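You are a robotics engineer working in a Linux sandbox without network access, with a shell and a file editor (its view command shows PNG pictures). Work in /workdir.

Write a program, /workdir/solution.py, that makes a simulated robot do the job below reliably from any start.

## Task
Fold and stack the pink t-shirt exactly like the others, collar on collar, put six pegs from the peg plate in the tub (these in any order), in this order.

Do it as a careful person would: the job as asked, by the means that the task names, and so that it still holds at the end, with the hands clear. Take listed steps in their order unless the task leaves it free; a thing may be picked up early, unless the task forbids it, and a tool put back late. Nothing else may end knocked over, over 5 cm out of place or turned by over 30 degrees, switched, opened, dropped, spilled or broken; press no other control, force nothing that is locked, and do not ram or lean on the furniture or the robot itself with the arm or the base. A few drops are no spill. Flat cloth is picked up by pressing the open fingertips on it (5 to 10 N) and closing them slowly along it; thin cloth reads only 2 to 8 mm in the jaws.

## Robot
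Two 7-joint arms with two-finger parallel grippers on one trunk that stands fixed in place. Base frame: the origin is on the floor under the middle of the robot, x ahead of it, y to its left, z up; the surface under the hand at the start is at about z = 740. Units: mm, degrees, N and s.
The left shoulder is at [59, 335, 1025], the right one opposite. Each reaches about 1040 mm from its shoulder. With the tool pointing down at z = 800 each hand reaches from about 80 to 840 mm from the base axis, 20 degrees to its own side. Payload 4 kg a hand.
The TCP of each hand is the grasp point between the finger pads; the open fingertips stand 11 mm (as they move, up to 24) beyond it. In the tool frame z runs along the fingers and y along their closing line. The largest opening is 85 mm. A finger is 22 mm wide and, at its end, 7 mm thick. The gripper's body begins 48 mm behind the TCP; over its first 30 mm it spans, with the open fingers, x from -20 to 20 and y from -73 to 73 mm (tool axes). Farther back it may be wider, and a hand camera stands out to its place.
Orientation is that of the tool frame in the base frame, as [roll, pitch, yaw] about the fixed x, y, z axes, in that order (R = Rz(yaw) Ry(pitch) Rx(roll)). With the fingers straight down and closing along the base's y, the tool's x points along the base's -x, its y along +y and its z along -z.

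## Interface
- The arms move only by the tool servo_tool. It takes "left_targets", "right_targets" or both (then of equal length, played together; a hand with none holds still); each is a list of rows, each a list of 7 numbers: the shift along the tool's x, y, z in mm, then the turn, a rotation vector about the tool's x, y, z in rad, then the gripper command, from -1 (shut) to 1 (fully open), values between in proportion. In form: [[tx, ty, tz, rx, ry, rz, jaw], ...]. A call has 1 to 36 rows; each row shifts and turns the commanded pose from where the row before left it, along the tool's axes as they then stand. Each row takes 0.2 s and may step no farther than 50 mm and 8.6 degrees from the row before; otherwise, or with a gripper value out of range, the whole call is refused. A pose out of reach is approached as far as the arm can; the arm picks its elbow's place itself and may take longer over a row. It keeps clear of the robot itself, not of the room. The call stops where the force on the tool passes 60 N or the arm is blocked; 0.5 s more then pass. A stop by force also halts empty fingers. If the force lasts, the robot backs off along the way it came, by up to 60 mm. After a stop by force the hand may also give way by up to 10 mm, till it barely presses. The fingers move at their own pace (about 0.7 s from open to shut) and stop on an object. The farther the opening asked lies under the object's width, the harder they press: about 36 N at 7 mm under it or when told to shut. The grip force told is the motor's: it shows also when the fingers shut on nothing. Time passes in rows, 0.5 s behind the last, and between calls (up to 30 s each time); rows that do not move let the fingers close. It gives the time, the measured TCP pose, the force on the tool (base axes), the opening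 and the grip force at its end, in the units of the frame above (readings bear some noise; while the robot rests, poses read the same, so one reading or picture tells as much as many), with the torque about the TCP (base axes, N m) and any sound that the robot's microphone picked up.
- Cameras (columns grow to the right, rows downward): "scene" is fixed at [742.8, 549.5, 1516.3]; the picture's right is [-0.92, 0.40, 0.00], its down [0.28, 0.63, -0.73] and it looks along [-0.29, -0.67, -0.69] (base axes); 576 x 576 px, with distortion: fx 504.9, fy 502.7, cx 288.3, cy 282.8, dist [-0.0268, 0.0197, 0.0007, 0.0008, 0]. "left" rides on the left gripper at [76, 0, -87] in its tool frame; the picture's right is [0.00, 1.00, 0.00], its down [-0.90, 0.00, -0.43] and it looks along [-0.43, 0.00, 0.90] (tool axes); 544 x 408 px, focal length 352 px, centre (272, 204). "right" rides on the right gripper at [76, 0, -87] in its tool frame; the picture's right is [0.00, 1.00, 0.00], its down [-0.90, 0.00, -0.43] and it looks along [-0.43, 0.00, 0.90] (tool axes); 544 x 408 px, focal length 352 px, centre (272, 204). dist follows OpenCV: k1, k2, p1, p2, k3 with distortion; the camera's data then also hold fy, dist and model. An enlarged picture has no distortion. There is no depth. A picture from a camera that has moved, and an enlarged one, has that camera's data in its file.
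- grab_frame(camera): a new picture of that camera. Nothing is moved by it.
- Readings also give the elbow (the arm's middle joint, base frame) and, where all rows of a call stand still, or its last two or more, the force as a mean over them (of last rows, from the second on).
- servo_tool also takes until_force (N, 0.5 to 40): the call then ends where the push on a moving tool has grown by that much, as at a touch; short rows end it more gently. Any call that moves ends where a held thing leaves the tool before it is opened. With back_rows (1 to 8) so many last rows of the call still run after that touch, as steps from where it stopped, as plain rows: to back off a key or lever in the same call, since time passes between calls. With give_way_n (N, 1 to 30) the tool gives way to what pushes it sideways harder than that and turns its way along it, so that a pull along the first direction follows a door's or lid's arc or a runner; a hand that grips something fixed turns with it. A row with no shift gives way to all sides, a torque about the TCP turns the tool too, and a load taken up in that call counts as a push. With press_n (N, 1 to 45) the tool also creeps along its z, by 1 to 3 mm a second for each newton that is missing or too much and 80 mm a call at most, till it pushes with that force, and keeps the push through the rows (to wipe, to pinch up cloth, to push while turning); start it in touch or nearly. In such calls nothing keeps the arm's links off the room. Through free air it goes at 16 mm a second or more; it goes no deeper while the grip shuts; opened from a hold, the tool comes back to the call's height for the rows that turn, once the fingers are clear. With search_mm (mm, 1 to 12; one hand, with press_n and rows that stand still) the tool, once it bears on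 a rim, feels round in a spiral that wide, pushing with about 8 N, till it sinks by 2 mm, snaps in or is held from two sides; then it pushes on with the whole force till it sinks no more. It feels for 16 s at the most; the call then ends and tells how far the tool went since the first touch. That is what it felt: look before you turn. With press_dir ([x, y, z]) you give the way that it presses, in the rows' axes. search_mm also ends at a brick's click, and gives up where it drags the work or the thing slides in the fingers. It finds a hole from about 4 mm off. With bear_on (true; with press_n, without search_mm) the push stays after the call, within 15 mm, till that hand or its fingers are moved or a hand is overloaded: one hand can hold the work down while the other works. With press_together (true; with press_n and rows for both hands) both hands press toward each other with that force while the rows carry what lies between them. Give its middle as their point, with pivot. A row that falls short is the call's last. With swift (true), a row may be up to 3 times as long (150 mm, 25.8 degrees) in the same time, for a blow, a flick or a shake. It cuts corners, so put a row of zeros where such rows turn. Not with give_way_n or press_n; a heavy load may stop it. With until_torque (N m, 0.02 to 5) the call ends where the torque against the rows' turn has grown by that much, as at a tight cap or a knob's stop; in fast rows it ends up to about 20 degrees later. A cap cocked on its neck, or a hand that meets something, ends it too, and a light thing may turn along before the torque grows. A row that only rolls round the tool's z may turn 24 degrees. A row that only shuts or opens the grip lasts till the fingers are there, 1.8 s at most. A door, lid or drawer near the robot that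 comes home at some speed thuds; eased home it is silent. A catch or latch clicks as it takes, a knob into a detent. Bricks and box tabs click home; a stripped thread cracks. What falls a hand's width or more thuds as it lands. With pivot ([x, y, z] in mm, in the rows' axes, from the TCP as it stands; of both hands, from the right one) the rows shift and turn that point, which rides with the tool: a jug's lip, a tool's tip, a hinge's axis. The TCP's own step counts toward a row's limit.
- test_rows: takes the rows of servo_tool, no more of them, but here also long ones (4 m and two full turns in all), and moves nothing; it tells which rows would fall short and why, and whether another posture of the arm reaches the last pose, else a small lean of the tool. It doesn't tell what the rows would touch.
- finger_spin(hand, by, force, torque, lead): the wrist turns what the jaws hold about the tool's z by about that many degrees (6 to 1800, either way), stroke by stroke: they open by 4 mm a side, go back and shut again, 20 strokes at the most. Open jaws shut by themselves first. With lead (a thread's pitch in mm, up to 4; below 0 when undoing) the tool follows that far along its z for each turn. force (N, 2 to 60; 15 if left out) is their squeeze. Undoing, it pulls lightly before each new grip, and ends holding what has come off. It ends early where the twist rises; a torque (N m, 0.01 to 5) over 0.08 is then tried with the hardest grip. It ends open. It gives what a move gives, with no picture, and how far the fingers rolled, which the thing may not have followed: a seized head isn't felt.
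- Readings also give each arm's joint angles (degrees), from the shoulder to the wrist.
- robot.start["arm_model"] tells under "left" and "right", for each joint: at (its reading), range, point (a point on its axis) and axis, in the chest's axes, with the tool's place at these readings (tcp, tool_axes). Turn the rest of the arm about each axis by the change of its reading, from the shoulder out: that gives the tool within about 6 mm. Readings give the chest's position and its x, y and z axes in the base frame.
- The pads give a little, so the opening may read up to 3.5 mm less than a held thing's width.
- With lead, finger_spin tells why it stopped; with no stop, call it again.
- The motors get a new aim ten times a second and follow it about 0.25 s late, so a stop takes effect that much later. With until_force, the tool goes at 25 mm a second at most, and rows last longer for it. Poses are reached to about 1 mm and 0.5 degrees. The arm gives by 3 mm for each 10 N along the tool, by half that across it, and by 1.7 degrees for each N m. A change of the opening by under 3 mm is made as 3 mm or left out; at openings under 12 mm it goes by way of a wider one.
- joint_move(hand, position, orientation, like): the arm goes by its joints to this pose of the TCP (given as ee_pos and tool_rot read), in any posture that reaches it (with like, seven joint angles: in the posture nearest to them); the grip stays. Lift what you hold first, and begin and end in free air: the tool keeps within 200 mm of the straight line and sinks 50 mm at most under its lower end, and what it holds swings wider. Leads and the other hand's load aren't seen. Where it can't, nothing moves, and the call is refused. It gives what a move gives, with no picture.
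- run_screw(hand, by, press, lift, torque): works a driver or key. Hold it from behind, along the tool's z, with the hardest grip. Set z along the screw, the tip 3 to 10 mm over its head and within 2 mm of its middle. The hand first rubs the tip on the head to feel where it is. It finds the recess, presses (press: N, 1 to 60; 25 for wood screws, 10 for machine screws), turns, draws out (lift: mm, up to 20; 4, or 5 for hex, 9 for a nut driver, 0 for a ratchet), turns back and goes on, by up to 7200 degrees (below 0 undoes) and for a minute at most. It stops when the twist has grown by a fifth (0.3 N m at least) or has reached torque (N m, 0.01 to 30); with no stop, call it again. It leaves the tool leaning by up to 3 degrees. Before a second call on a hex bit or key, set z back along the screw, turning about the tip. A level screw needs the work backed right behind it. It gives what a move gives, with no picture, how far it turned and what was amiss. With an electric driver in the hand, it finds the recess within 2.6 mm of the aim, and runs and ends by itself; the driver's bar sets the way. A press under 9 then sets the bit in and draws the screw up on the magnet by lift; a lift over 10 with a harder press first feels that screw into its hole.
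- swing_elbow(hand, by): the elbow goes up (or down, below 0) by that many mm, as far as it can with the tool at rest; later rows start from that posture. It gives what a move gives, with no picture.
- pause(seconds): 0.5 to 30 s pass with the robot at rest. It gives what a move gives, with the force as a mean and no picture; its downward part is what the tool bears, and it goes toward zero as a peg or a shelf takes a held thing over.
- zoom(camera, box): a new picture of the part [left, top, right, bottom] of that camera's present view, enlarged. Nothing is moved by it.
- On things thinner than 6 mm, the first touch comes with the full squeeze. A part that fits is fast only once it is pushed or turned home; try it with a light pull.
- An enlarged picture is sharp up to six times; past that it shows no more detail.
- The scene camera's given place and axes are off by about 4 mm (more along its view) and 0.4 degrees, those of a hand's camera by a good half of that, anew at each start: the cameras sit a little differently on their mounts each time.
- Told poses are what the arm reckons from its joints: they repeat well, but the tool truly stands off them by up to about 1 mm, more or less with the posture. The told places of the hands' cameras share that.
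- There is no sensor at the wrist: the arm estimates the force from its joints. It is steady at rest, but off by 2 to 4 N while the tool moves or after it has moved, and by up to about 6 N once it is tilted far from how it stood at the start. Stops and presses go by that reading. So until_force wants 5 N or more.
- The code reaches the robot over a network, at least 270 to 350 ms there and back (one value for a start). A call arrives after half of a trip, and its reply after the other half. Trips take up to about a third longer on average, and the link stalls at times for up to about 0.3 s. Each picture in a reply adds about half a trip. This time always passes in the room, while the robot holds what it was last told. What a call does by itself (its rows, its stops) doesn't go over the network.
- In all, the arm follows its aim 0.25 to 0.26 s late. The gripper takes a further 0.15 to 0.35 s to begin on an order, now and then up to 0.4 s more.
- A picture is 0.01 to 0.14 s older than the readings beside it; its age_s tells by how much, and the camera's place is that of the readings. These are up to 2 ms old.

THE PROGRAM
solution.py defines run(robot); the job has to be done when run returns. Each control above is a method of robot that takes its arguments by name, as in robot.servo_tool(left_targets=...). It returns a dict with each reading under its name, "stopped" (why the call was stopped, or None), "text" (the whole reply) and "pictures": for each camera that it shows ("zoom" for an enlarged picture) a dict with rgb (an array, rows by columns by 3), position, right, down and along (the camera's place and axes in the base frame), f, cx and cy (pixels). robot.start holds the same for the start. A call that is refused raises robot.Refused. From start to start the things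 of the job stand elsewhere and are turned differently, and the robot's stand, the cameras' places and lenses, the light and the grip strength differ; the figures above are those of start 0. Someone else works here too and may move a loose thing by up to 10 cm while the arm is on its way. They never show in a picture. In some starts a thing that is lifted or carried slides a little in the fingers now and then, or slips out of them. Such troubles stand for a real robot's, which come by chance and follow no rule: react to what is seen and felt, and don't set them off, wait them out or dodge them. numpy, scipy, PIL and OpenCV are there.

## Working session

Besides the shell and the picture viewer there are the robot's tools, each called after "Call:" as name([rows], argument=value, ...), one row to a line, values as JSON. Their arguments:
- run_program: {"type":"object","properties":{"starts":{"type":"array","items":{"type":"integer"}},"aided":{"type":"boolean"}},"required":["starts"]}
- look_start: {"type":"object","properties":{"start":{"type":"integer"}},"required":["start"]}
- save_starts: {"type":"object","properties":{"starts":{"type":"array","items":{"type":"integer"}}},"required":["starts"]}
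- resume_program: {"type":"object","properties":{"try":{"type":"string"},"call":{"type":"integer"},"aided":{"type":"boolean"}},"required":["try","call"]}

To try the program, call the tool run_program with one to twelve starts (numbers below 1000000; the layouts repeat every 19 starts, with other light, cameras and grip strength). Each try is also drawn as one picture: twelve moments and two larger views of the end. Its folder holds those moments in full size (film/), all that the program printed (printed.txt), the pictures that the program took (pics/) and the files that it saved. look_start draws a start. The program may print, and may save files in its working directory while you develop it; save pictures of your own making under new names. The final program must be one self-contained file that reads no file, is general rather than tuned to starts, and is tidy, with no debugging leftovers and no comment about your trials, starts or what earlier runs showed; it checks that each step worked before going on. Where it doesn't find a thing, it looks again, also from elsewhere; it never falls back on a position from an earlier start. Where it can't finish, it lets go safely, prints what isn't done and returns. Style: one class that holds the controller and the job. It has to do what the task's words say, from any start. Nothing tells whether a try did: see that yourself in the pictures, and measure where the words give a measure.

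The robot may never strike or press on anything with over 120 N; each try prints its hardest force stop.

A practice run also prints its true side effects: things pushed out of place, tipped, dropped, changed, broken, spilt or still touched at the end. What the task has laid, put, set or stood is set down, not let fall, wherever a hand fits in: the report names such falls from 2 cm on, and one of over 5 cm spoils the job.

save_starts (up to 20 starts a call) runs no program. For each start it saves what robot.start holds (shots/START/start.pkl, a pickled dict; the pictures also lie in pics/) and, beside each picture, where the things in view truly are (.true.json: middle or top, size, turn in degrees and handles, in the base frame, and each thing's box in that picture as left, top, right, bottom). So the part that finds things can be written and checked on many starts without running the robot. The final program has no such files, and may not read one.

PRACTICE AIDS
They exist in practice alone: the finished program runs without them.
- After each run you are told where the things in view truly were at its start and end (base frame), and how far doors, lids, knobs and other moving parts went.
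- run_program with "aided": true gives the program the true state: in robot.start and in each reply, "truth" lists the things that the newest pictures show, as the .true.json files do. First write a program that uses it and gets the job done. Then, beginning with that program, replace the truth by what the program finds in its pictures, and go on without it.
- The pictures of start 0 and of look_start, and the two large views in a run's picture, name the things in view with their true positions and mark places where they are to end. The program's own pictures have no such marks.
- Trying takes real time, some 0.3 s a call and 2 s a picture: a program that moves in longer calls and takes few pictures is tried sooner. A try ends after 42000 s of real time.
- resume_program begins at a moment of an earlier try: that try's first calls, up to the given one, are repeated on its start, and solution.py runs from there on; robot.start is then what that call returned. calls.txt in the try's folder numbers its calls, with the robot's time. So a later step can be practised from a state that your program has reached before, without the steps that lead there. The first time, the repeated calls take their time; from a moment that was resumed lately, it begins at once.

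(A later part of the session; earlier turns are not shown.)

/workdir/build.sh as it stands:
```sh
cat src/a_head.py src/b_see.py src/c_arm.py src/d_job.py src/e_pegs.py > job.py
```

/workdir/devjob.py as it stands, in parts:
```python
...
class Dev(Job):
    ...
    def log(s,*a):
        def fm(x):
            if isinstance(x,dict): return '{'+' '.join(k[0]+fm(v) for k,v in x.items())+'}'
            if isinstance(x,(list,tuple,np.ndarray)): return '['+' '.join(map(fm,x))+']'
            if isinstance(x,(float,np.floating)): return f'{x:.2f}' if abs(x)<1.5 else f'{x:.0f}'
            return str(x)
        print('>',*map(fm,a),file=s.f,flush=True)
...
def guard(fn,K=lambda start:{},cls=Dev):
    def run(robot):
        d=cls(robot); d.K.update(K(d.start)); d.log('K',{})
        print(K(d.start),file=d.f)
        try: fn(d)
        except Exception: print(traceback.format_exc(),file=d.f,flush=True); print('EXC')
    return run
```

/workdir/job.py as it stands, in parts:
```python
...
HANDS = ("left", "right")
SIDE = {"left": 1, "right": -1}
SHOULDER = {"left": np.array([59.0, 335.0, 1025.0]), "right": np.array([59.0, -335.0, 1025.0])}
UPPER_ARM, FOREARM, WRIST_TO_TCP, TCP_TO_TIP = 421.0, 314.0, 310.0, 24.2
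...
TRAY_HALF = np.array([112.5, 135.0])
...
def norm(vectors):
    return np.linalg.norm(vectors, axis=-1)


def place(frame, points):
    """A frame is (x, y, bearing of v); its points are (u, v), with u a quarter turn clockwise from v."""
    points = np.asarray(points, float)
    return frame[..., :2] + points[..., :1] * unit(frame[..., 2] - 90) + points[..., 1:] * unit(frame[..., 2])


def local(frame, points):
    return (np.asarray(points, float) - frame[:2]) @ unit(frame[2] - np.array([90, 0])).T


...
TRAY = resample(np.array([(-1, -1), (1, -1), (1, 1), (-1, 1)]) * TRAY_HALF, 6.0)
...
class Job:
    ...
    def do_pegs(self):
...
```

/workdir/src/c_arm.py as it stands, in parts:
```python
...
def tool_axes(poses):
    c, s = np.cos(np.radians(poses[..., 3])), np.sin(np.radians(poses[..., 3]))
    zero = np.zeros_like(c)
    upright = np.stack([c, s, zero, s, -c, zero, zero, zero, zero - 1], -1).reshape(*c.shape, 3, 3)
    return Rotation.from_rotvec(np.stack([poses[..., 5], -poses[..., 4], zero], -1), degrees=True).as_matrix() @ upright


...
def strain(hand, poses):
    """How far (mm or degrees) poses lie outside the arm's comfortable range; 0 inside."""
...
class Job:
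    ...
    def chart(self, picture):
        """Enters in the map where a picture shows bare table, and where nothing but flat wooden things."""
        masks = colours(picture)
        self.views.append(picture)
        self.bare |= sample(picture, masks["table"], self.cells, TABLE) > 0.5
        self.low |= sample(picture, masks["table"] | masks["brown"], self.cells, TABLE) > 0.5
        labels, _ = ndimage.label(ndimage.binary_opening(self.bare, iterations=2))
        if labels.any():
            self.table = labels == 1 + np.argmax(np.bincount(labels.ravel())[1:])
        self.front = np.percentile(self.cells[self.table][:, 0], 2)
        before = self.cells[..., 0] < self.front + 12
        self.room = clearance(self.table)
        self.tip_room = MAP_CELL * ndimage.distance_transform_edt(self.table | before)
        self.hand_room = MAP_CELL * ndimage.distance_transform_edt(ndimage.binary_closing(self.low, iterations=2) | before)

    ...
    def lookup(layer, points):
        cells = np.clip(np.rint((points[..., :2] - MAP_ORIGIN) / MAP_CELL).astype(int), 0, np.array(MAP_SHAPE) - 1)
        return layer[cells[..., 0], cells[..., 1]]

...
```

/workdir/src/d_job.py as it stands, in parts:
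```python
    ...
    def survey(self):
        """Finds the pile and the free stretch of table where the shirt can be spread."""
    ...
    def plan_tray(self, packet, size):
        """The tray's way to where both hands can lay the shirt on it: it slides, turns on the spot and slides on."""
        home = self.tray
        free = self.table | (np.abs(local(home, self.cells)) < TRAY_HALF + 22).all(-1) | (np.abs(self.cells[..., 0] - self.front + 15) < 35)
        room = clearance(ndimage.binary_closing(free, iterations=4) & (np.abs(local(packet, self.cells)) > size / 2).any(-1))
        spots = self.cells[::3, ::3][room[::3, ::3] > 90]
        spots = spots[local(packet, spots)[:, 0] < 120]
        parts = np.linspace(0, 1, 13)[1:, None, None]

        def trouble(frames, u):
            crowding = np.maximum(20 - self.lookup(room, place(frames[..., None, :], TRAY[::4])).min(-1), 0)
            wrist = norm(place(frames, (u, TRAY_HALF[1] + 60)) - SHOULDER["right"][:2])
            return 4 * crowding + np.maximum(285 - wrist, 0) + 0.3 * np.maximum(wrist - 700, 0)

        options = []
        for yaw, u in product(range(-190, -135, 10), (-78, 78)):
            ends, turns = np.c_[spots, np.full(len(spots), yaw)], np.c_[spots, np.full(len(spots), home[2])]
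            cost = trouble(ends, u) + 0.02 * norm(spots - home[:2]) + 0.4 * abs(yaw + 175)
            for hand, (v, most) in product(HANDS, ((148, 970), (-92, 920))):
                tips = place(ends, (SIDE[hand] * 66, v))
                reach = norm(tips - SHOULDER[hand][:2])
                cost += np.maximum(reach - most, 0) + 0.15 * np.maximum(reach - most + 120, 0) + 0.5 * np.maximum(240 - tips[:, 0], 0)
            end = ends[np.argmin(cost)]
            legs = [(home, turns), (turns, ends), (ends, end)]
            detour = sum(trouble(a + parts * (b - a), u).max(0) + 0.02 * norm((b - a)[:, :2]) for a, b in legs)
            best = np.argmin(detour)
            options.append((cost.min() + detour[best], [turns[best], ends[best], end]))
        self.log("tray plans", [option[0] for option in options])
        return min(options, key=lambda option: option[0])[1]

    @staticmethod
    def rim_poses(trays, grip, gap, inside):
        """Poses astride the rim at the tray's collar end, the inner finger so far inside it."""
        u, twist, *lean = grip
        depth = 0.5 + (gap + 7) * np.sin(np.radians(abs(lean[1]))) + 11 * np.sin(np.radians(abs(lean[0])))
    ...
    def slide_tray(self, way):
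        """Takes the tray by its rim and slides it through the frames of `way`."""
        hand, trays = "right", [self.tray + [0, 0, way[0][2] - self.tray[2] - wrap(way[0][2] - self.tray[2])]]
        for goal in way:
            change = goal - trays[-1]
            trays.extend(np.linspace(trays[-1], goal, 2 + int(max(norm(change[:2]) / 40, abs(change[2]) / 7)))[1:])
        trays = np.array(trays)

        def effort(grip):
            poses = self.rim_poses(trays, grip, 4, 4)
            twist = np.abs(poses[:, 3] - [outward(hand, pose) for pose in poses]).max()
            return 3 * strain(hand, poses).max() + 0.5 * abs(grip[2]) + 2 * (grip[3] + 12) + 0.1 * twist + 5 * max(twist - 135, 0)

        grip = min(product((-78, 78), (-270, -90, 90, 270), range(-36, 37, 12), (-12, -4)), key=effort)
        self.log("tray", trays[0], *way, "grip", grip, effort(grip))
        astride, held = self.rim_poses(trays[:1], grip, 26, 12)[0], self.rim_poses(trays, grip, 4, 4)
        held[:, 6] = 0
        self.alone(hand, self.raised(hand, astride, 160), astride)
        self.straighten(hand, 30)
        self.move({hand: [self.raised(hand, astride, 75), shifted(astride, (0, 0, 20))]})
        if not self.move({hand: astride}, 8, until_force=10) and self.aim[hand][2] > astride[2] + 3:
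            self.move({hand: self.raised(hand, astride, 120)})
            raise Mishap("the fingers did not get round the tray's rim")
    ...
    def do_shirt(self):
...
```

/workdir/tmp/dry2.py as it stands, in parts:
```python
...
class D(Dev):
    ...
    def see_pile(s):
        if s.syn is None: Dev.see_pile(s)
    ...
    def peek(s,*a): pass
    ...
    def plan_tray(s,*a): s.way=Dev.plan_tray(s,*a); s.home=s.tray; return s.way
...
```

View /workdir/tmp/v.png

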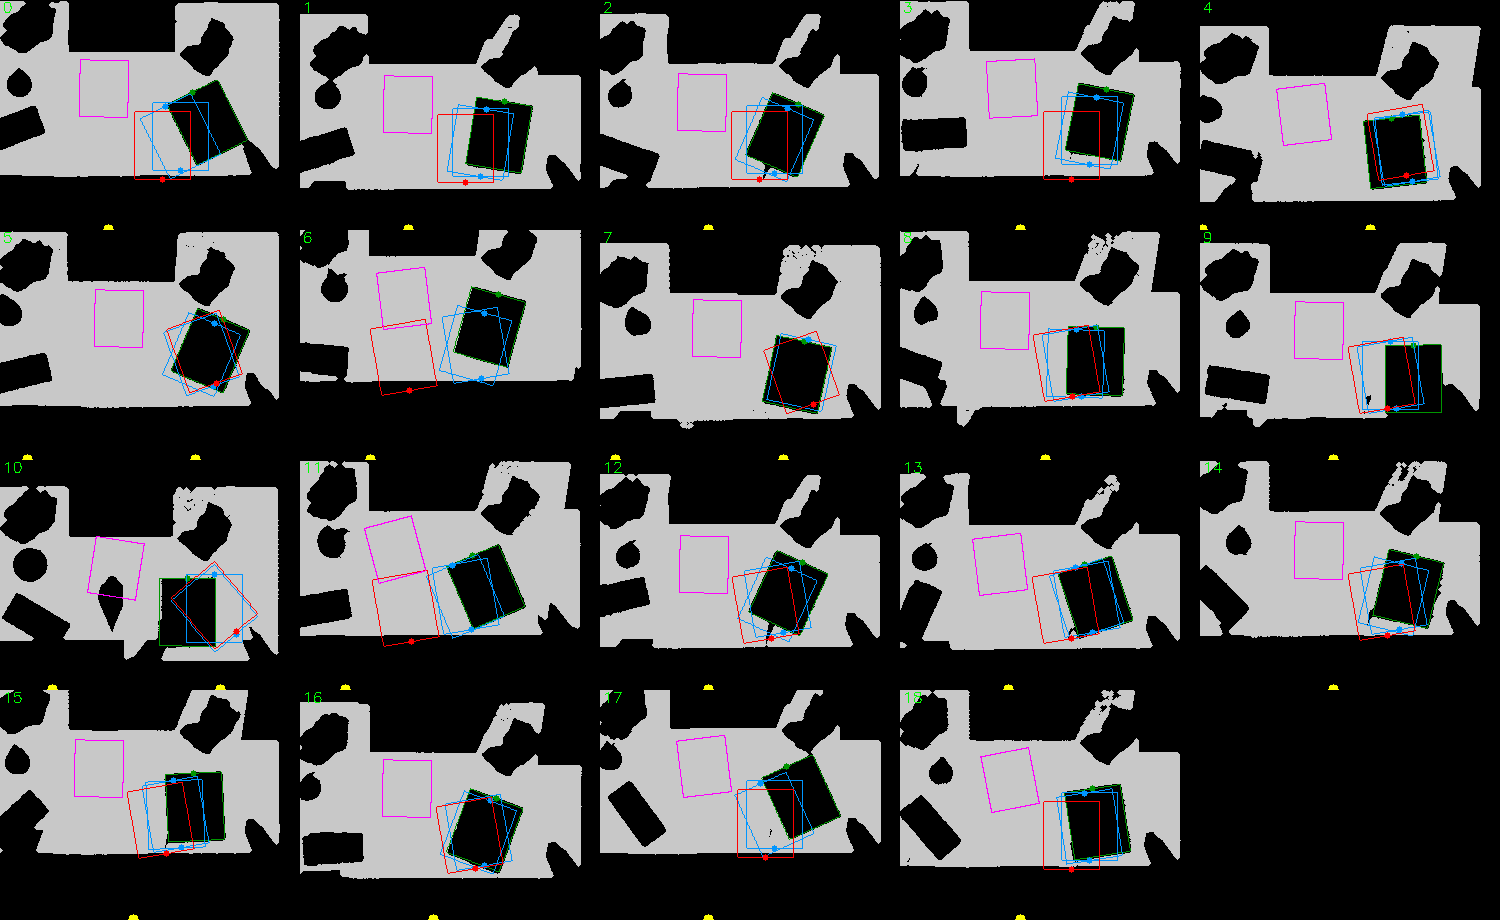

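```bash
cd /workdir; cat > solution.py <<'E'
import sys
sys.path.insert(0,'/workdir')
from devjob import *
def truth(d,tag):
    T=d.truth; t=T['clothes tray']; F=np.r_[t['centre'][:2],t['yaw']+90]
    d.log('TRUE',tag,F,'seen',d.tray,*[(local(F,T[n]['centre'][:2]),T[n]['yaw']-t['yaw']) for n in('folded blue t-shirt','folded yellow t-shirt') if n in T])
def go(d):
    d.survey(); d.frame=d.plan+[-6,-4,-1]; d.see_pile(); truth(d,'home'); home=d.tray
    way=d.plan_tray(np.r_[place(d.frame,(0,118)),d.frame[2]],np.array([194,227]))
    d.slide_tray(way); d.log('WANT',d.tray); d.see_pile(); truth(d,'out')
    d.slide_tray([way[1],way[0],home]); d.see_pile(); truth(d,'back')
    if d.start%19 in (1,5,7,9): d.do_pegs()
run=guard(go)
E
```

```text
(no output)
```

Call:
run_program(starts=[0,1,4,5,7,9,10,17], aided=true)

```text
start 0: the program ran to its end; ended at 112 s after 37 calls; force stops 0; side effects: none; picture: runs/015_start0/film.png
truly, at the start (base frame, mm): pink t-shirt middle [868.0, -22.0, 772.0], its own corners (two of the hem, then the upper outer ends) [[947.0, -19.0, 741.0], [875.0, -26.0, 741.0], [820.0, 77.0, 741.0], [922.0, -100.0, 741.0]], the middle of its top edge [784.0, 2.0, 745.0], 20% lying open; peg middle [449.0, 68.0, 752.0], turned -159.0 degrees; tub top [640.0, 22.0, 744.0], turned -6.0 degrees; peg middle [443.0, 107.0, 752.0], turned 18.0 degrees; peg middle [497.0, -36.0, 752.0], turned 21.0 degrees; peg middle [476.0, -3.0, 752.0], turned -161.0 degrees; peg middle [470.0, 36.0, 752.0], turned 25.0 degrees; peg middle [422.0, 139.0, 752.0], turned -156.0 degrees; grooved post middle [600.0, 315.0, 829.0], turned -90.0 degrees; grooved post middle [600.0, 365.0, 829.0], turned -90.0 degrees; corner knob middle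 [520.0, 310.0, 752.0], turned -90.0 degrees; grooved post middle [600.0, 415.0, 829.0], turned -90.0 degrees; peg plate middle [460.0, 52.0, 745.0], turned -159.0 degrees; corner knob middle [520.0, 365.0, 752.0], turned -90.0 degrees; top frame middle [400.0, 320.0, 745.0], turned -90.0 degrees; tub middle [640.0, 22.0, 778.0], turned -6.0 degrees
truly, at the end (base frame, mm): pink t-shirt middle [868.0, -22.0, 772.0], its own corners (two of the hem, then the upper outer ends) [[947.0, -19.0, 741.0], [875.0, -26.0, 741.0], [820.0, 77.0, 741.0], [922.0, -100.0, 741.0]], the middle of its top edge [784.0, 2.0, 745.0], 20% lying open; peg middle [449.0, 68.0, 752.0], turned -159.0 degrees; tub top [640.0, 22.0, 744.0], turned -6.0 degrees; peg middle [443.0, 107.0, 752.0], turned 18.0 degrees; peg middle [497.0, -36.0, 752.0], turned 21.0 degrees; peg middle [476.0, -3.0, 752.0], turned -161.0 degrees; peg middle [470.0, 36.0, 752.0], turned 25.0 degrees; peg middle [422.0, 139.0, 752.0], turned -156.0 degrees; folded blue t-shirt middle [488.0, -731.0, 775.0], turned -62.0 degrees; folded yellow t-shirt middle [494.0, -727.0, 754.0], turned -65.0 degrees; grooved post middle [600.0, 315.0, 829.0], turned -90.0 degrees; clothes tray middle [490.0, -725.0, 746.0], turned -63.0 degrees; grooved post middle [600.0, 365.0, 829.0], turned -90.0 degrees; grooved post middle [600.0, 415.0, 829.0], turned -90.0 degrees; top frame middle [400.0, 320.0, 745.0], turned -90.0 degrees; corner knob middle [520.0, 310.0, 752.0], turned -90.0 degrees

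start 1: the program ran to its end; ended at 228 s after 107 calls; force stops 0; side effects: none; picture: runs/015_start1/film.png
truly, at the start (base frame, mm): pink t-shirt middle [765.0, -65.0, 772.0], its own corners (two of the hem, then the upper outer ends) [[844.0, -64.0, 741.0], [771.0, -69.0, 741.0], [719.0, 36.0, 741.0], [817.0, -144.0, 741.0]], the middle of its top edge [682.0, -39.0, 745.0], 21% lying open; peg middle [393.0, -45.0, 752.0], turned -165.0 degrees; tub top [590.0, -16.0, 744.0], turned -11.0 degrees; peg middle [389.0, -6.0, 752.0], turned 18.0 degrees; peg middle [412.0, -79.0, 752.0], turned 21.0 degrees; peg middle [365.0, 66.0, 752.0], turned 16.0 degrees; peg middle [345.0, 100.0, 752.0], turned -162.0 degrees; peg middle [369.0, 27.0, 752.0], turned -158.0 degrees; grooved post middle [550.0, 315.0, 829.0], turned -90.0 degrees; grooved post middle [550.0, 365.0, 829.0], turned -90.0 degrees; corner knob middle [470.0, 310.0, 752.0], turned -90.0 degrees; grooved post middle [550.0, 415.0, 829.0], turned -90.0 degrees; corner knob middle [470.0, 365.0, 752.0], turned -90.0 degrees; top frame middle [350.0, 320.0, 745.0], turned -90.0 degrees; corner knob middle [470.0, 420.0, 752.0], turned -90.0 degrees; tub middle [590.0, -16.0, 778.0], turned -11.0 degrees
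truly, at the end (base frame, mm): pink t-shirt middle [765.0, -65.0, 772.0], its own corners (two of the hem, then the upper outer ends) [[844.0, -64.0, 741.0], [771.0, -69.0, 741.0], [719.0, 36.0, 741.0], [817.0, -144.0, 741.0]], the middle of its top edge [682.0, -39.0, 745.0], 21% lying open; peg middle [593.0, -25.0, 752.0], turned -4.0 degrees; tub top [588.0, -20.0, 744.0], turned -10.0 degrees; peg middle [589.0, -1.0, 753.0], turned 178.0 degrees; peg middle [600.0, -22.0, 768.0], turned 61.0 degrees; peg middle [583.0, -17.0, 769.0], turned -119.0 degrees; peg middle [590.0, -35.0, 784.0], turned -1.0 degrees; peg middle [591.0, -11.0, 786.0], turned 175.0 degrees; grooved post middle [550.0, 415.0, 829.0], turned -90.0 degrees; grooved post middle [550.0, 365.0, 829.0], turned -90.0 degrees; grooved post middle [550.0, 315.0, 829.0], turned -90.0 degrees; corner knob middle [470.0, 420.0, 752.0], turned -90.0 degrees; corner knob middle [470.0, 365.0, 752.0], turned -90.0 degrees; corner knob middle [470.0, 310.0, 752.0], turned -90.0 degrees; top frame middle [350.0, 320.0, 745.0], turned -90.0 degrees

start 4: the program ran to its end; ended at 89 s after 31 calls; force stops 0; side effects: none; picture: runs/015_start4/film.png
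truly, at the start (base frame, mm): pink t-shirt middle [737.0, 227.0, 772.0], its own corners (two of the hem, then the upper outer ends) [[816.0, 216.0, 741.0], [743.0, 222.0, 741.0], [708.0, 333.0, 741.0], [776.0, 140.0, 741.0]], the middle of its top edge [659.0, 265.0, 745.0], 21% lying open; peg middle [352.0, 322.0, 752.0], turned 167.0 degrees; tub top [537.0, 312.0, 744.0], turned -1.0 degrees; peg middle [335.0, 248.0, 752.0], turned 171.0 degrees; peg middle [318.0, 174.0, 752.0], turned 164.0 degrees; peg middle [334.0, 209.0, 752.0], turned -13.0 degrees; peg middle [351.0, 283.0, 752.0], turned -15.0 degrees; peg middle [317.0, 135.0, 752.0], turned -10.0 degrees; grooved post middle [500.0, 565.0, 829.0], turned -90.0 degrees; grooved post middle [500.0, 615.0, 829.0], turned -90.0 degrees; grooved post middle [500.0, 665.0, 829.0], turned -90.0 degrees; corner knob middle [420.0, 560.0, 752.0], turned -90.0 degrees; peg plate middle [335.0, 228.0, 745.0], turned -13.0 degrees; corner knob middle [420.0, 615.0, 752.0], turned -90.0 degrees; tub middle [537.0, 312.0, 778.0], turned -1.0 degrees; top frame middle [300.0, 570.0, 745.0], turned -90.0 degrees
truly, at the end (base frame, mm): pink t-shirt middle [737.0, 227.0, 772.0], its own corners (two of the hem, then the upper outer ends) [[816.0, 216.0, 741.0], [743.0, 222.0, 741.0], [708.0, 333.0, 741.0], [776.0, 140.0, 741.0]], the middle of its top edge [659.0, 265.0, 745.0], 21% lying open; peg middle [352.0, 322.0, 752.0], turned 167.0 degrees; tub top [537.0, 312.0, 744.0], turned -1.0 degrees; peg middle [335.0, 248.0, 752.0], turned 171.0 degrees; peg middle [318.0, 174.0, 752.0], turned 164.0 degrees; peg middle [334.0, 209.0, 752.0], turned -13.0 degrees; peg middle [351.0, 283.0, 752.0], turned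 -15.0 degrees; peg middle [317.0, 135.0, 752.0], turned -10.0 degrees; folded blue t-shirt middle [370.0, -446.0, 775.0], turned -82.0 degrees; folded yellow t-shirt middle [382.0, -436.0, 754.0], turned -85.0 degrees; clothes tray middle [375.0, -441.0, 746.0], turned -83.0 degrees; tub middle [537.0, 312.0, 778.0], turned -1.0 degrees; peg plate middle [335.0, 228.0, 745.0], turned -13.0 degrees

start 5: the program ran to its end; ended at 236 s after 106 calls; force stops 0; side effects: none; picture: runs/015_start5/film.png
truly, at the start (base frame, mm): pink t-shirt middle [833.0, 338.0, 772.0], its own corners (two of the hem, then the upper outer ends) [[913.0, 337.0, 741.0], [840.0, 334.0, 741.0], [791.0, 440.0, 741.0], [883.0, 257.0, 741.0]], the middle of its top edge [751.0, 367.0, 745.0], 20% lying open; peg middle [414.0, 311.0, 752.0], turned -168.0 degrees; peg middle [378.0, 459.0, 752.0], turned -163.0 degrees; peg middle [413.0, 350.0, 752.0], turned 18.0 degrees; peg middle [395.0, 424.0, 752.0], turned 11.0 degrees; peg middle [431.0, 276.0, 752.0], turned 14.0 degrees; peg middle [396.0, 385.0, 752.0], turned -166.0 degrees; peg plate middle [405.0, 367.0, 745.0], turned -166.0 degrees; top frame middle [400.0, 670.0, 745.0], turned -90.0 degrees; grooved post middle [600.0, 665.0, 829.0], turned -90.0 degrees; corner knob middle [520.0, 660.0, 752.0], turned -90.0 degrees; grooved post middle [600.0, 715.0, 829.0], turned -90.0 degrees; corner knob middle [520.0, 715.0, 752.0], turned -90.0 degrees; tub middle [643.0, 406.0, 778.0], turned -13.0 degrees; grooved post middle [600.0, 765.0, 829.0], turned -90.0 degrees; corner knob middle [520.0, 770.0, 752.0], turned -90.0 degrees
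truly, at the end (base frame, mm): pink t-shirt middle [833.0, 338.0, 772.0], its own corners (two of the hem, then the upper outer ends) [[913.0, 337.0, 741.0], [840.0, 334.0, 741.0], [791.0, 440.0, 741.0], [883.0, 257.0, 741.0]], the middle of its top edge [751.0, 367.0, 745.0], 20% lying open; peg middle [643.0, 396.0, 752.0], turned -26.0 degrees; tub top [643.0, 405.0, 744.0], turned -13.0 degrees; peg middle [648.0, 415.0, 752.0], turned 158.0 degrees; peg middle [650.0, 400.0, 768.0], turned 43.0 degrees; peg middle [632.0, 414.0, 768.0], turned -135.0 degrees; peg middle [640.0, 395.0, 784.0], turned -28.0 degrees; peg middle [648.0, 415.0, 784.0], turned 145.0 degrees; folded blue t-shirt middle [492.0, -394.0, 775.0], turned -112.0 degrees; folded yellow t-shirt middle [501.0, -389.0, 754.0], turned -115.0 degrees; clothes tray middle [499.0, -391.0, 746.0], turned -114.0 degrees

start 7: the program ran to its end; ended at 234 s after 106 calls; force stops 0; side effects: none; picture: runs/015_start7/film.png
truly, at the start (base frame, mm): pink t-shirt middle [768.0, 307.0, 772.0], its own corners (two of the hem, then the upper outer ends) [[847.0, 314.0, 741.0], [775.0, 303.0, 741.0], [715.0, 403.0, 741.0], [826.0, 232.0, 741.0]], the middle of its top edge [684.0, 326.0, 745.0], 21% lying open; peg middle [321.0, 401.0, 752.0], turned -174.0 degrees; peg middle [349.0, 213.0, 752.0], turned 9.0 degrees; peg middle [333.0, 364.0, 752.0], turned 4.0 degrees; peg middle [341.0, 289.0, 752.0], turned 6.0 degrees; peg middle [329.0, 325.0, 752.0], turned -170.0 degrees; peg middle [337.0, 250.0, 752.0], turned -177.0 degrees; grooved post middle [550.0, 615.0, 829.0], turned -90.0 degrees; grooved post middle [550.0, 665.0, 829.0], turned -90.0 degrees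; corner knob middle [470.0, 610.0, 752.0], turned -90.0 degrees; grooved post middle [550.0, 715.0, 829.0], turned -90.0 degrees; top frame middle [350.0, 620.0, 745.0], turned -90.0 degrees; corner knob middle [470.0, 665.0, 752.0], turned -90.0 degrees; peg plate middle [335.0, 307.0, 745.0], turned 6.0 degrees; tub middle [601.0, 249.0, 778.0], turned -1.0 degrees; corner knob middle [470.0, 720.0, 752.0], turned -90.0 degrees
truly, at the end (base frame, mm): pink t-shirt middle [768.0, 307.0, 772.0], its own corners (two of the hem, then the upper outer ends) [[847.0, 314.0, 741.0], [775.0, 303.0, 741.0], [715.0, 403.0, 741.0], [826.0, 232.0, 741.0]], the middle of its top edge [684.0, 326.0, 745.0], 21% lying open; peg middle [600.0, 237.0, 752.0], turned -42.0 degrees; tub top [602.0, 245.0, 744.0], turned 1.0 degrees; peg middle [612.0, 258.0, 753.0], turned 135.0 degrees; peg middle [609.0, 233.0, 768.0], turned 20.0 degrees; peg middle [600.0, 248.0, 769.0], turned -162.0 degrees; peg middle [597.0, 231.0, 784.0], turned -39.0 degrees; peg middle [607.0, 254.0, 786.0], turned 137.0 degrees; folded blue t-shirt middle [395.0, -396.0, 775.0], turned -101.0 degrees; folded yellow t-shirt middle [405.0, -397.0, 754.0], turned -104.0 degrees; clothes tray middle [401.0, -392.0, 746.0], turned -103.0 degrees

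start 9: the program ran to its end; ended at 225 s after 107 calls; force stops 0; side effects: none; picture: runs/015_start9/film.png
truly, at the start (base frame, mm): pink t-shirt middle [794.0, 76.0, 772.0], its own corners (two of the hem, then the upper outer ends) [[873.0, 68.0, 741.0], [800.0, 71.0, 741.0], [759.0, 180.0, 741.0], [837.0, -9.0, 741.0]], the middle of its top edge [714.0, 110.0, 745.0], 21% lying open; peg middle [371.0, 106.0, 752.0], turned -12.0 degrees; tub top [591.0, 47.0, 744.0], turned 4.0 degrees; peg middle [345.0, -6.0, 752.0], turned 169.0 degrees; peg middle [347.0, -44.0, 752.0], turned -9.0 degrees; peg middle [359.0, 31.0, 752.0], turned -5.0 degrees; peg middle [369.0, 144.0, 752.0], turned 174.0 degrees; peg middle [357.0, 69.0, 752.0], turned 171.0 degrees; grooved post middle [550.0, 415.0, 829.0], turned -90.0 degrees; grooved post middle [550.0, 465.0, 829.0], turned -90.0 degrees; tub middle [591.0, 47.0, 778.0], turned 4.0 degrees; corner knob middle [470.0, 410.0, 752.0], turned -90.0 degrees; grooved post middle [550.0, 515.0, 829.0], turned -90.0 degrees; corner knob middle [470.0, 465.0, 752.0], turned -90.0 degrees; top frame middle [350.0, 420.0, 745.0], turned -90.0 degrees; leaflet middle [819.0, -290.0, 873.0], turned -90.0 degrees
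truly, at the end (base frame, mm): pink t-shirt middle [794.0, 76.0, 772.0], its own corners (two of the hem, then the upper outer ends) [[873.0, 68.0, 741.0], [800.0, 71.0, 741.0], [759.0, 180.0, 741.0], [837.0, -9.0, 741.0]], the middle of its top edge [714.0, 110.0, 745.0], 21% lying open; peg middle [580.0, 38.0, 752.0], turned -60.0 degrees; tub top [585.0, 45.0, 744.0], turned 5.0 degrees; peg middle [600.0, 55.0, 753.0], turned 126.0 degrees; peg middle [586.0, 30.0, 768.0], turned -2.0 degrees; peg middle [584.0, 47.0, 769.0], turned 178.0 degrees; peg middle [575.0, 36.0, 784.0], turned -65.0 degrees; peg middle [593.0, 51.0, 785.0], turned 120.0 degrees; folded blue t-shirt middle [379.0, -662.0, 775.0], turned -89.0 degrees; folded yellow t-shirt middle [389.0, -658.0, 754.0], turned -91.0 degrees

start 10: the program ran to its end; ended at 59 s after 19 calls; force stops 0; side effects: clothes tray was pushed out of place; clothes tray is still touched; picture: runs/015_start10/film.png
truly, at the start (base frame, mm): pink t-shirt middle [749.0, 424.0, 772.0], its own corners (two of the hem, then the upper outer ends) [[828.0, 427.0, 741.0], [756.0, 420.0, 741.0], [701.0, 523.0, 741.0], [803.0, 346.0, 741.0]], the middle of its top edge [665.0, 447.0, 745.0], 21% lying open; peg middle [369.0, 451.0, 752.0], turned -34.0 degrees; tub top [552.0, 426.0, 744.0], turned 1.0 degrees; peg middle [292.0, 320.0, 752.0], turned -31.0 degrees; peg middle [331.0, 385.0, 752.0], turned -27.0 degrees; peg middle [305.0, 356.0, 752.0], turned 147.0 degrees; peg middle [382.0, 487.0, 752.0], turned 152.0 degrees; peg middle [343.0, 422.0, 752.0], turned 149.0 degrees; grooved post middle [500.0, 765.0, 829.0], turned -90.0 degrees; tub middle [552.0, 426.0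, 778.0], turned 1.0 degrees; grooved post middle [500.0, 815.0, 829.0], turned -90.0 degrees; corner knob middle [420.0, 760.0, 752.0], turned -90.0 degrees; peg plate middle [337.0, 403.0, 745.0], turned 149.0 degrees; corner knob middle [420.0, 815.0, 752.0], turned -90.0 degrees; top frame middle [300.0, 770.0, 745.0], turned -90.0 degrees; folded blue t-shirt middle [364.0, -213.0, 775.0], turned -89.0 degrees
truly, at the end (base frame, mm): pink t-shirt middle [749.0, 424.0, 772.0], its own corners (two of the hem, then the upper outer ends) [[828.0, 427.0, 741.0], [756.0, 420.0, 741.0], [701.0, 523.0, 741.0], [803.0, 346.0, 741.0]], the middle of its top edge [665.0, 447.0, 745.0], 21% lying open; peg middle [369.0, 451.0, 752.0], turned -34.0 degrees; tub top [552.0, 426.0, 744.0], turned 1.0 degrees; peg middle [292.0, 320.0, 752.0], turned -31.0 degrees; peg middle [331.0, 385.0, 752.0], turned -27.0 degrees; peg middle [305.0, 356.0, 752.0], turned 147.0 degrees; peg middle [382.0, 487.0, 752.0], turned 152.0 degrees; peg middle [343.0, 422.0, 752.0], turned 149.0 degrees; folded yellow t-shirt middle [401.0, -374.0, 754.0], turned -172.0 degrees; clothes tray middle [394.0, -367.0, 746.0], turned -170.0 degrees; folded blue t-shirt middle [389.0, -363.0, 775.0], turned -169.0 degrees; napkin middle [695.0, -300.0, 767.0], its own corners [[694.0, -337.0, 740.0], [744.0, -298.0, 741.0], [662.0, -174.0, 749.0], [594.0, -282.0, 740.0]], 22% lying open; tub middle [552.0, 426.0, 778.0], turned 1.0 degrees; peg plate middle [337.0, 403.0, 745.0], turned 149.0 degrees
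EXC

start 17: the program ran to its end; ended at 95 s after 33 calls; force stops 0; side effects: none; picture: runs/015_start17/film.png
truly, at the start (base frame, mm): pink t-shirt middle [892.0, 7.0, 772.0], its own corners (two of the hem, then the upper outer ends) [[967.0, 33.0, 741.0], [899.0, 5.0, 741.0], [816.0, 87.0, 741.0], [966.0, -52.0, 741.0]], the middle of its top edge [805.0, 5.0, 745.0], 21% lying open; peg middle [496.0, -32.0, 752.0], turned 130.0 degrees; tub top [703.0, 63.0, 744.0], turned -1.0 degrees; peg middle [470.0, -61.0, 752.0], turned -54.0 degrees; peg middle [408.0, -105.0, 752.0], turned -51.0 degrees; peg middle [558.0, 12.0, 752.0], turned 126.0 degrees; peg middle [531.0, -16.0, 752.0], turned -56.0 degrees; peg middle [434.0, -77.0, 752.0], turned 123.0 degrees; grooved post middle [650.0, 315.0, 829.0], turned -90.0 degrees; grooved post middle [650.0, 365.0, 829.0], turned -90.0 degrees; corner knob middle [570.0, 310.0, 752.0], turned -90.0 degrees; top frame middle [450.0, 320.0, 745.0], turned -90.0 degrees; corner knob middle [570.0, 365.0, 752.0], turned -90.0 degrees; grooved post middle [650.0, 415.0, 829.0], turned -90.0 degrees; tub middle [703.0, 63.0, 778.0], turned -1.0 degrees; corner knob middle [570.0, 420.0, 752.0], turned -90.0 degrees
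truly, at the end (base frame, mm): pink t-shirt middle [892.0, 7.0, 772.0], its own corners (two of the hem, then the upper outer ends) [[967.0, 33.0, 741.0], [899.0, 5.0, 741.0], [816.0, 87.0, 741.0], [966.0, -52.0, 741.0]], the middle of its top edge [805.0, 5.0, 745.0], 21% lying open; peg middle [496.0, -32.0, 752.0], turned 130.0 degrees; tub top [703.0, 63.0, 744.0], turned -1.0 degrees; peg middle [470.0, -61.0, 752.0], turned -54.0 degrees; peg middle [408.0, -105.0, 752.0], turned -51.0 degrees; peg middle [558.0, 12.0, 752.0], turned 126.0 degrees; peg middle [531.0, -16.0, 752.0], turned -56.0 degrees; peg middle [434.0, -77.0, 752.0], turned 123.0 degrees; folded blue t-shirt middle [551.0, -712.0, 775.0], turned -64.0 degrees; folded yellow t-shirt middle [558.0, -706.0, 754.0], turned -67.0 degrees; clothes tray middle [553.0, -705.0, 746.0], turned -65.0 degrees; grooved post middle [650.0, 315.0, 829.0], turned -90.0 degrees; grooved post middle [650.0, 365.0, 829.0], turned -90.0 degrees; top frame middle [450.0, 320.0, 745.0], turned -90.0 degrees; grooved post middle [650.0, 415.0, 829.0], turned -90.0 degrees; corner knob middle [570.0, 310.0, 752.0], turned -90.0 degrees
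```

```bash
cd /workdir; for s in 0 1 4 5 7 9 17; do echo "== $s"; grep -E "TRUE|WANT|reach|stopped|REFUS|MISHAP" runs/015_start$s/log.txt | cut -c1-230; done; tail -22 runs/015_start10/log.txt | cut -c1-250; grep slide_tra runs/015_start0/log.txt | cut -c1-150
```

```text
== 0
> TRUE home [490 -732 26] seen [487 -731 26] [[4 -5] 2] [[3 2] -1.00]
> WANT [396 -552 -180]
> TRUE out [395 -551 180] seen [392 -550 -180] [[5 -5] 1.00] [[1.00 5] -2]
> TRUE back [490 -725 27] seen [488 -724 27] [[4 -5] 1.00] [[4 3] -2]
== 1
> TRUE home [440 -698 -9] seen [438 -698 -9] [[5 -5] 1.00] [[6 5] -2]
> WANT [384 -564 -180]
> TRUE out [380 -564 180] seen [378 -565 -180] [[4 -6] 1.00] [[-0.00 4] -1.00]
> TRUE back [442 -698 -10] seen [440 -698 -10] [[4 -5] 1.00] [[5 5] -1.00]
 58  339 t139.1 se do_pegs.put_peg      |r 588 -12 787 F 0 0 0 o18.4 J 15 -37 36 -56 stopped in row 3 (right hand): the force on the tool changed by as much as was asked; the commanded 
 80  425 t179.5 se do_pegs.put_peg      |r 577 -15 800 F -1 0 2 o18.7 J 24 -16 15 25 stopped in row 3 (right hand): the force on the tool changed by as much as was asked; the commanded 
102  516 t218.2 se do_pegs.put_peg      |r 589 -9 816 F 0 0 2 o18.4 J 47 36 -32 -16 stopped in row 3 (right hand): the force on the tool changed by as much as was asked; the commanded 
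== 4
> TRUE home [371 -429 6] seen [371 -434 6] [[4 -5] 1.00] [[-4 7] -1.00]
> WANT [408 -456 -170]
> TRUE out [405 -462 190] seen [405 -468 -170] [[4 -5] 1.00] [[-6 8] -2]
> TRUE back [375 -441 7] seen [374 -447 7] [[4 -6] 1.00] [[-4 8] -2]
== 5
> TRUE home [498 -396 -23] seen [495 -395 -23] [[5 -4] 1.00] [[-3 2] -2]
> WANT [492 -360 -170]
> TRUE out [488 -362 189] seen [485 -361 -171] [[4 -6] 2] [[-6 7] -1.00]
> TRUE back [499 -391 -24] seen [495 -390 -24] [[6 -5] 2] [[-3 1.01] -1.00]
 57  351 t143.0 se do_pegs.put_peg      |l 645 413 788 F -1 0 -2 o17.9 J -14 -11 11 29 stopped in row 3 (left hand): the force on the tool changed by as much as was asked; the commanded p
 79  442 t184.7 se do_pegs.put_peg      |l 633 414 800 F -1 -2 -1 o17.9 J -3 10 -9 -27 stopped in row 3 (left hand): the force on the tool changed by as much as was asked; the commanded p
101  544 t226.1 se do_pegs.put_peg      |l 649 416 816 F -2 -1 0 o17.9 J -11 -5 5 33 stopped in row 3 (left hand): the force on the tool changed by as much as was asked; the commanded p
== 7
> TRUE home [402 -387 -12] seen [400 -390 -12] [[5 -4] 1.00] [[5 5] -2]
> WANT [408 -408 -160]
> TRUE out [407 -414 200] seen [404 -417 -160] [[5 -5] 1.00] [[-1.11 6] -1.00]
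> TRUE back [401 -392 -13] seen [398 -395 -13] [[5 -5] 2] [[4 5] -1.00]
 57  311 t138.1 se do_pegs.put_peg      |l 606 250 787 F 0 -1 1 o17.9 J 1 -13 13 26 stopped in row 3 (left hand): the force on the tool changed by as much as was asked; the commanded p
 79  404 t181.0 se do_pegs.put_peg      |l 597 256 800 F 1 -1 0 o17.6 J 7 -1 1 -34 stopped in row 3 (left hand): the force on the tool changed by as much as was asked; the commanded p
101  512 t224.0 se do_pegs.put_peg      |l 610 251 816 F 0 0 2 o16.8 J 0 -14 13 27 stopped in row 3 (left hand): the force on the tool changed by as much as was asked; the commanded p
== 9
> TRUE home [382 -657 0.00] seen [382 -656 0.39] [[4 -5] 2] [[0.00 5] -1.00]
> WANT [396 -540 -170]
> TRUE out [394 -543 190] seen [393 -543 -171] [[5 -5] 1.00] [[-6 8] -2]
> TRUE back [384 -658 0.00] seen [383 -658 0.14] [[4 -5] 1.00] [[0.00 5] -1.00]
 58  348 t142.8 se do_pegs.put_peg      |l 590 50 788 F 1 -1 2 o18.5 J 20 -16 16 26 stopped in row 3 (left hand): the force on the tool changed by as much as was asked; the commanded p
 80  434 t179.3 se do_pegs.put_peg      |l 582 54 800 F 0 0 1 o18.5 J 45 35 -33 -12 stopped in row 3 (left hand): the force on the tool changed by as much as was asked; the commanded p
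102  525 t216.0 se do_pegs.put_peg      |l 591 50 817 F 0 0 2 o18.5 J 38 21 -19 48 stopped in row 3 (left hand): the force on the tool changed by as much as was asked; the commanded p
== 17
> TRUE home [550 -703 25] seen [550 -706 25] [[5 -5] 1.00] [[3 4] -2]
> WANT [468 -564 -150]
> TRUE out [467 -567 210] seen [467 -569 -150] [[5 -6] 1.00] [[3 2] -2]
> TRUE back [553 -705 25] seen [553 -708 25] [[5 -5] 1.00] [[3 4] -2]
> tray plans [193 103 189 102 113 131 59 162 17 202 61 240]
> tray [369 -204 -0.04] [396 -372 -0.04] [396 -372 -150] [432 -336 -150] grip [-78 90 0 -12] 9
 14   88 t 43.2 se slide_tra.alone      |l 432 373 1153 F 0 -2 0 o84.8 J 55 50 12 -6 |r 510 -126 928 F -2 0 0 o26.4 J 0 -42 22 50 
 15   94 t 46.2 jo slide_tra.straighte.swing |r 510 -126 928 F 0 -2 1 o26.4 J 22 1 -5 70 
 16   98 t 47.9 se slide_tra            |r 510 -126 788 F 1 -1 1 o26.4 J 21 -1 -4 71 
 17  100 t 49.5 se slide_tra            |r 509 -126 768 F 0 0 0 o26.4 J 22 0 -5 72 
 18  106 t 51.4 se slide_tra            |r 507 -126 768 F 2 -1 0 o5.2 J 22 0 -5 72 
 19  138 t 59.3 se slide_tra            |r 498 -488 768 F 1 0 0 o4.8 J -17 14 -26 57 stopped in row 36 (right hand): the arm was blocked; the commanded pose is now the measured one
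Traceback (most recent call last):
  File "/workdir/devjob.py", line 53, in run
    try: fn(d)
         ~~^^^
  File "solution.py", line 10, in go
    d.slide_tray(way); d.log('WANT',d.tray); d.see_pile(); truth(d,'out')
    ~~~~~~~~~~~~^^^^^
  File "/workdir/job.py", line 828, in slide_tray
    self.move({hand: list(held[1:])}, 25)
    ~~~~~~~~~^^^^^^^^^^^^^^^^^^^^^^^^^^^^
  File "/workdir/job.py", line 389, in move
    raise Mishap("the arm met something")
job.Mishap: the arm met something

 17   93 t 45.3 se slide_tra.alone      |l 432 260 1153 F -1 2 -1 o85.0 J -20 -30 1 -11 |r 578 -599 928 F 0 0 -1 o26.5 J -12 26 -10 149 
 18   97 t 47.7 se slide_tra            |r 578 -598 788 F -1 0 -1 o26.5 J -12 24 -12 148 
 19  101 t 49.3 se slide_tra            |r 578 -599 768 F -1 -1 0 o26.5 J -12 25 -13 149 
 20  108 t 51.7 se slide_tra            |r 576 -600 768 F 2 0 2 o5.1 J -12 25 -14 149 
 21  138 t 59.8 se slide_tra            |r 553 -727 768 F 0 2 2 o5.1 J -31 36 -38 76 
 22  169 t 67.8 se slide_tra            |r 270 -654 769 F 0 -1 -1 o4.7 J -30 51 -73 44 
 23  174 t 69.1 se slide_tra            |r 258 -630 769 F -1 -1 -1 o4.7 J -30 51 -76 49 
 24  181 t 71.2 se slide_tra            |r 254 -630 879 F 0 0 0 o19.9 J -18 67 -50 26 
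 27  192 t 77.0 se slide_tra.alone      |l 432 260 1153 F 0 -1 0 o85.0 J -20 -30 1 -11 |r 253 -627 930 F 0 0 -1 o25.7 J -10 75 -40 16 
 28  202 t 83.2 jo slide_tra.straighte.swing |r 251 -627 928 F -1 0 -1 o25.7 J -87 -24 -8 -21 
 29  206 t 85.0 se slide_tra            |r 251 -627 788 F -1 -1 0 o25.7 J -82 -20 -2 -23 
 30  209 t 86.7 se slide_tra            |r 252 -627 767 F -1 0 0 o25.7 J -81 -18 -1 -23 
 31  214 t 88.3 se slide_tra            |r 254 -627 768 F -2 0 1 o5.1 J -79 -18 -2 -24 
 32  248 t 96.4 se slide_tra            |r 540 -741 769 F -2 -2 4 o5.1 J -54 -34 26 45 
 33  278 t104.4 se slide_tra            |r 564 -568 769 F 0 3 4 o4.7 J -41 -45 50 108 
 34  282 t105.7 se slide_tra            |r 577 -595 769 F -2 3 5 o4.7 J -41 -44 49 113 
 35  287 t107.7 se slide_tra            |r 580 -596 877 F -2 0 0 o19.9 J -40 -47 46 117 
```

```bash
cd /workdir; python3 - <<'E'
s=open('src/d_job.py').read()
i=s.index('        spots = self.cells[::3'); j=s.index('        self.log("tray plans"')
s=s[:i]+'''        spots = self.cells[::3, ::3][room[::3, ::3] > 90]
        spots = spots[local(packet, spots)[:, 0] < 120]
        parts = np.linspace(0, 1, 11)[1:, None, None]

        def crowding(frames):
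            return 4 * np.maximum(20 - self.lookup(room, place(frames[..., None, :], TRAY[::5])).min(-1), 0)

        def stretch(frames, hand, u):
            wrists = place(frames, (u, TRAY_HALF[1] + 60))
            reach = norm(wrists - SHOULDER[hand][:2])
            return np.maximum(285 - reach, 0) + 0.4 * np.maximum(reach - 700, 0) + 3 * np.maximum(self.wall + 90 - wrists[..., 1], 0)

        options = []
        for yaw in range(-190, -135, 10):
            ends = np.c_[spots, np.full(len(spots), yaw)]
            cost = crowding(ends) + 0.02 * norm(spots - home[:2]) + 0.4 * abs(yaw + 175)
            for hand, (v, most) in product(HANDS, ((148, 970), (-92, 920))):
                tips = place(ends, (SIDE[hand] * 66, v))
                reach = norm(tips - SHOULDER[hand][:2])
                cost += np.maximum(reach - most, 0) + 0.15 * np.maximum(reach - most + 120, 0) + 0.5 * np.maximum(240 - tips[:, 0], 0)
            for hand, u in product(HANDS, (-78, 78)):
                whole = [0, 0, 360 * (hand == "left")]
                total = cost + stretch(ends, hand, u)
                way = [home, np.c_[spots, np.full(len(spots), home[2])], ends + whole, ends[np.argmin(total)] + whole]
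                legs = [(a + parts * (b - a), norm((b - a)[:, :2])) for a, b in zip(way, way[1:])]
                detour = sum((crowding(frames) + stretch(frames, hand, u)).max(0) + 0.02 * length for frames, length in legs)
                best = np.argmin(detour)
                options.append((total.min() + detour[best], [way[1][best], way[2][best], way[3]]))
'''+s[j:]
s=s.replace('[option[0] for option in options])','sorted(option[0] for option in options)[:3])')
s=s.replace('''        hand, trays = "right", [self''','''        trays = [self''')
s=s.replace('''        def effort(grip):
            poses''','''        def effort(hand, *grip):
            poses''')
s=s.replace('''        grip = min(product((-78, 78), (-270, -90, 90, 270), range(-36, 37, 12), (-12, -4)), key=effort)
        self.log("tray", trays[0], *way, "grip", grip, effort(grip))''','''        grips = product(HANDS, (-78, 78), (-270, -90, 90, 270), range(-36, 37, 12), (-12, -4))
        hand, *grip = min(grips, key=lambda grip: effort(*grip))
        self.log("tray", trays[0], *way, "grip", hand, grip, effort(hand, *grip))''')
s=s.replace('''            return 3 * strain(hand, poses).max() + 0.5''','''            wall = np.maximum(self.wall + 75 - (poses[:, 1] - WRIST_TO_TCP * tool_axes(poses)[:, 1, 2]), 0)
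            return 3 * (strain(hand, poses) + wall).max() + 0.5''')
open('src/d_job.py','w').write(s)
c=open('src/c_arm.py').read()
c=c.replace('self.front = np.percentile(self.cells[self.table][:, 0], 2)','self.front, self.wall = np.percentile(self.cells[self.table][:, 0], 2), self.cells[self.table][:, 1].min()')
open('src/c_arm.py','w').write(c)
E
sh build.sh; time python3 tmp/dry2.py 0 1 4 5 6 7 8 10 11 15 17
cat > solution.py <<'E'
import sys
sys.path.insert(0,'/workdir')
from devjob import *
OVER=[(245,190,0),(190,172,0),(100,105,.5),(40,52,.9),(0,14,1)]
P=lambda p,t:[(a,b,c*t) for a,b,c in p]
H=[dict(),dict(hemstep=100)]
F=[dict(),dict(fcomb=0,fv=60)]
T=[dict(),dict(tpath=P(OVER,35)),dict(tpath=P(OVER,35),tcomb=20,top=40,tbias=0.5),dict(top=40,tbias=0.5,tcomb=20)]
V={0:(0,0,0),1:(1,1,1),2:(0,0,2),3:(0,1,3),4:(1,0,0),5:(0,1,1),8:(0,0,3),10:(0,1,2),15:(1,0,1),16:(1,1,0),17:(0,0,1),18:(0,1,0)}
def K(s):
    a,b,c=V[s%19]; return {**H[a],**F[b],**T[c]}
def go(d):
    d.survey(); d.log('plan',d.plan,d.folder,'pile',d.pile); d.do_shirt(); d.peek(np.r_[d.pile[:2],790])
run=guard(go,K)
E
```

```text
0 [488 -731 26] [432 -624 26] [432 -624 -180] [396 -552 -180] grip right [-78 90 0 -12] 57 0 draw 0 | ide_tray.alone:g69,s1,t143,l50 ack.slide_tray:g560,s0,t144,l12
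1 [438 -697 -9] [408 -624 -9] [408 -624 -180] [384 -564 -180] grip right [-78 90 0 -12] 11 0 draw 0 |
4 [370 -434 6] [384 -468 6] [384 -468 -170] [408 -456 -170] grip right [-78 90 0 -12] 10 0 draw 0 | near_end.pinch:g74,s12,t110,l54
5 [495 -395 -23] [480 -360 -23] [480 -360 -160] [492 -372 -160] grip right [-78 90 0 -12] 7 0 draw 0 |
6 [590 -811 -16] [516 -756 -16] [516 -756 -170] [468 -504 -170] grip right [78 90 36 -4] 366  draw 70 | in_half.let_go:g96,s16,t66,l51 ide_tray.alone:g99,s9,t116,l59 ack.slide_tray:g560,s111,t117,l49
7 [400 -390 -12] [408 -408 -12] [408 -408 -160] [408 -408 -160] grip right [-78 90 0 -12] 8 0 draw 0 |
8 [455 -535 -2] [420 -468 -2] [420 -468 -160] [408 -444 -160] grip right [-78 90 0 -12] 10 0 draw 0 |
10 [369 -205 -0.24] [384 -204 -0.24] [384 -204 180] [396 -204 180] grip right [78 -90 -12 -12] 16 0 draw 0 |
11 [471 -897 23] [432 -816 23] [432 -816 -170] [372 -504 -170] grip right [-78 90 -12 -4] 296 0 draw 0 | ide_tray.alone:g103,s1,t154,l64 ack.slide_tray:g560,s54,t154,l13
15 [510 -582 3] [480 -504 3] [480 -504 -170] [456 -444 -170] grip right [-78 90 0 -12] 11 0 draw 0 |
17 [549 -706 25] [480 -600 25] [480 -600 -150] [468 -552 -150] grip right [-78 90 0 -12] 36 0 draw 0 | stack.transfer:g3,s0,t78,l52
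real	0m34.366s
user	0m33.784s
sys	0m0.741s
```

```bash
cd /workdir; sed -i 's/for yaw in range(-190, -135, 10):/for yaw in (-190, -180, -170, -160):/' src/d_job.py; sh build.sh; python3 tmp/dry2.py 17; python3 fake.py 0 2>&1 | tail -3; tail -5 /tmp/fake_start0/log.txt | cut -c1-200
```

```text
17 [549 -706 25] [480 -600 25] [480 -600 -190] [456 -540 -190] grip right [-78 90 0 -12] 36 0 draw 0 |
  STRAIN left [ 415. -682.  949.] 777 ['stack', 'see_stack', 'alone']
EXC
0 183
    ~~~~~~~~~~~~~~^^
  File "/workdir/job.py", line 878, in see_stack
    raise Mishap("the shirt is not on the pile")
job.Mishap: the shirt is not on the pile
```

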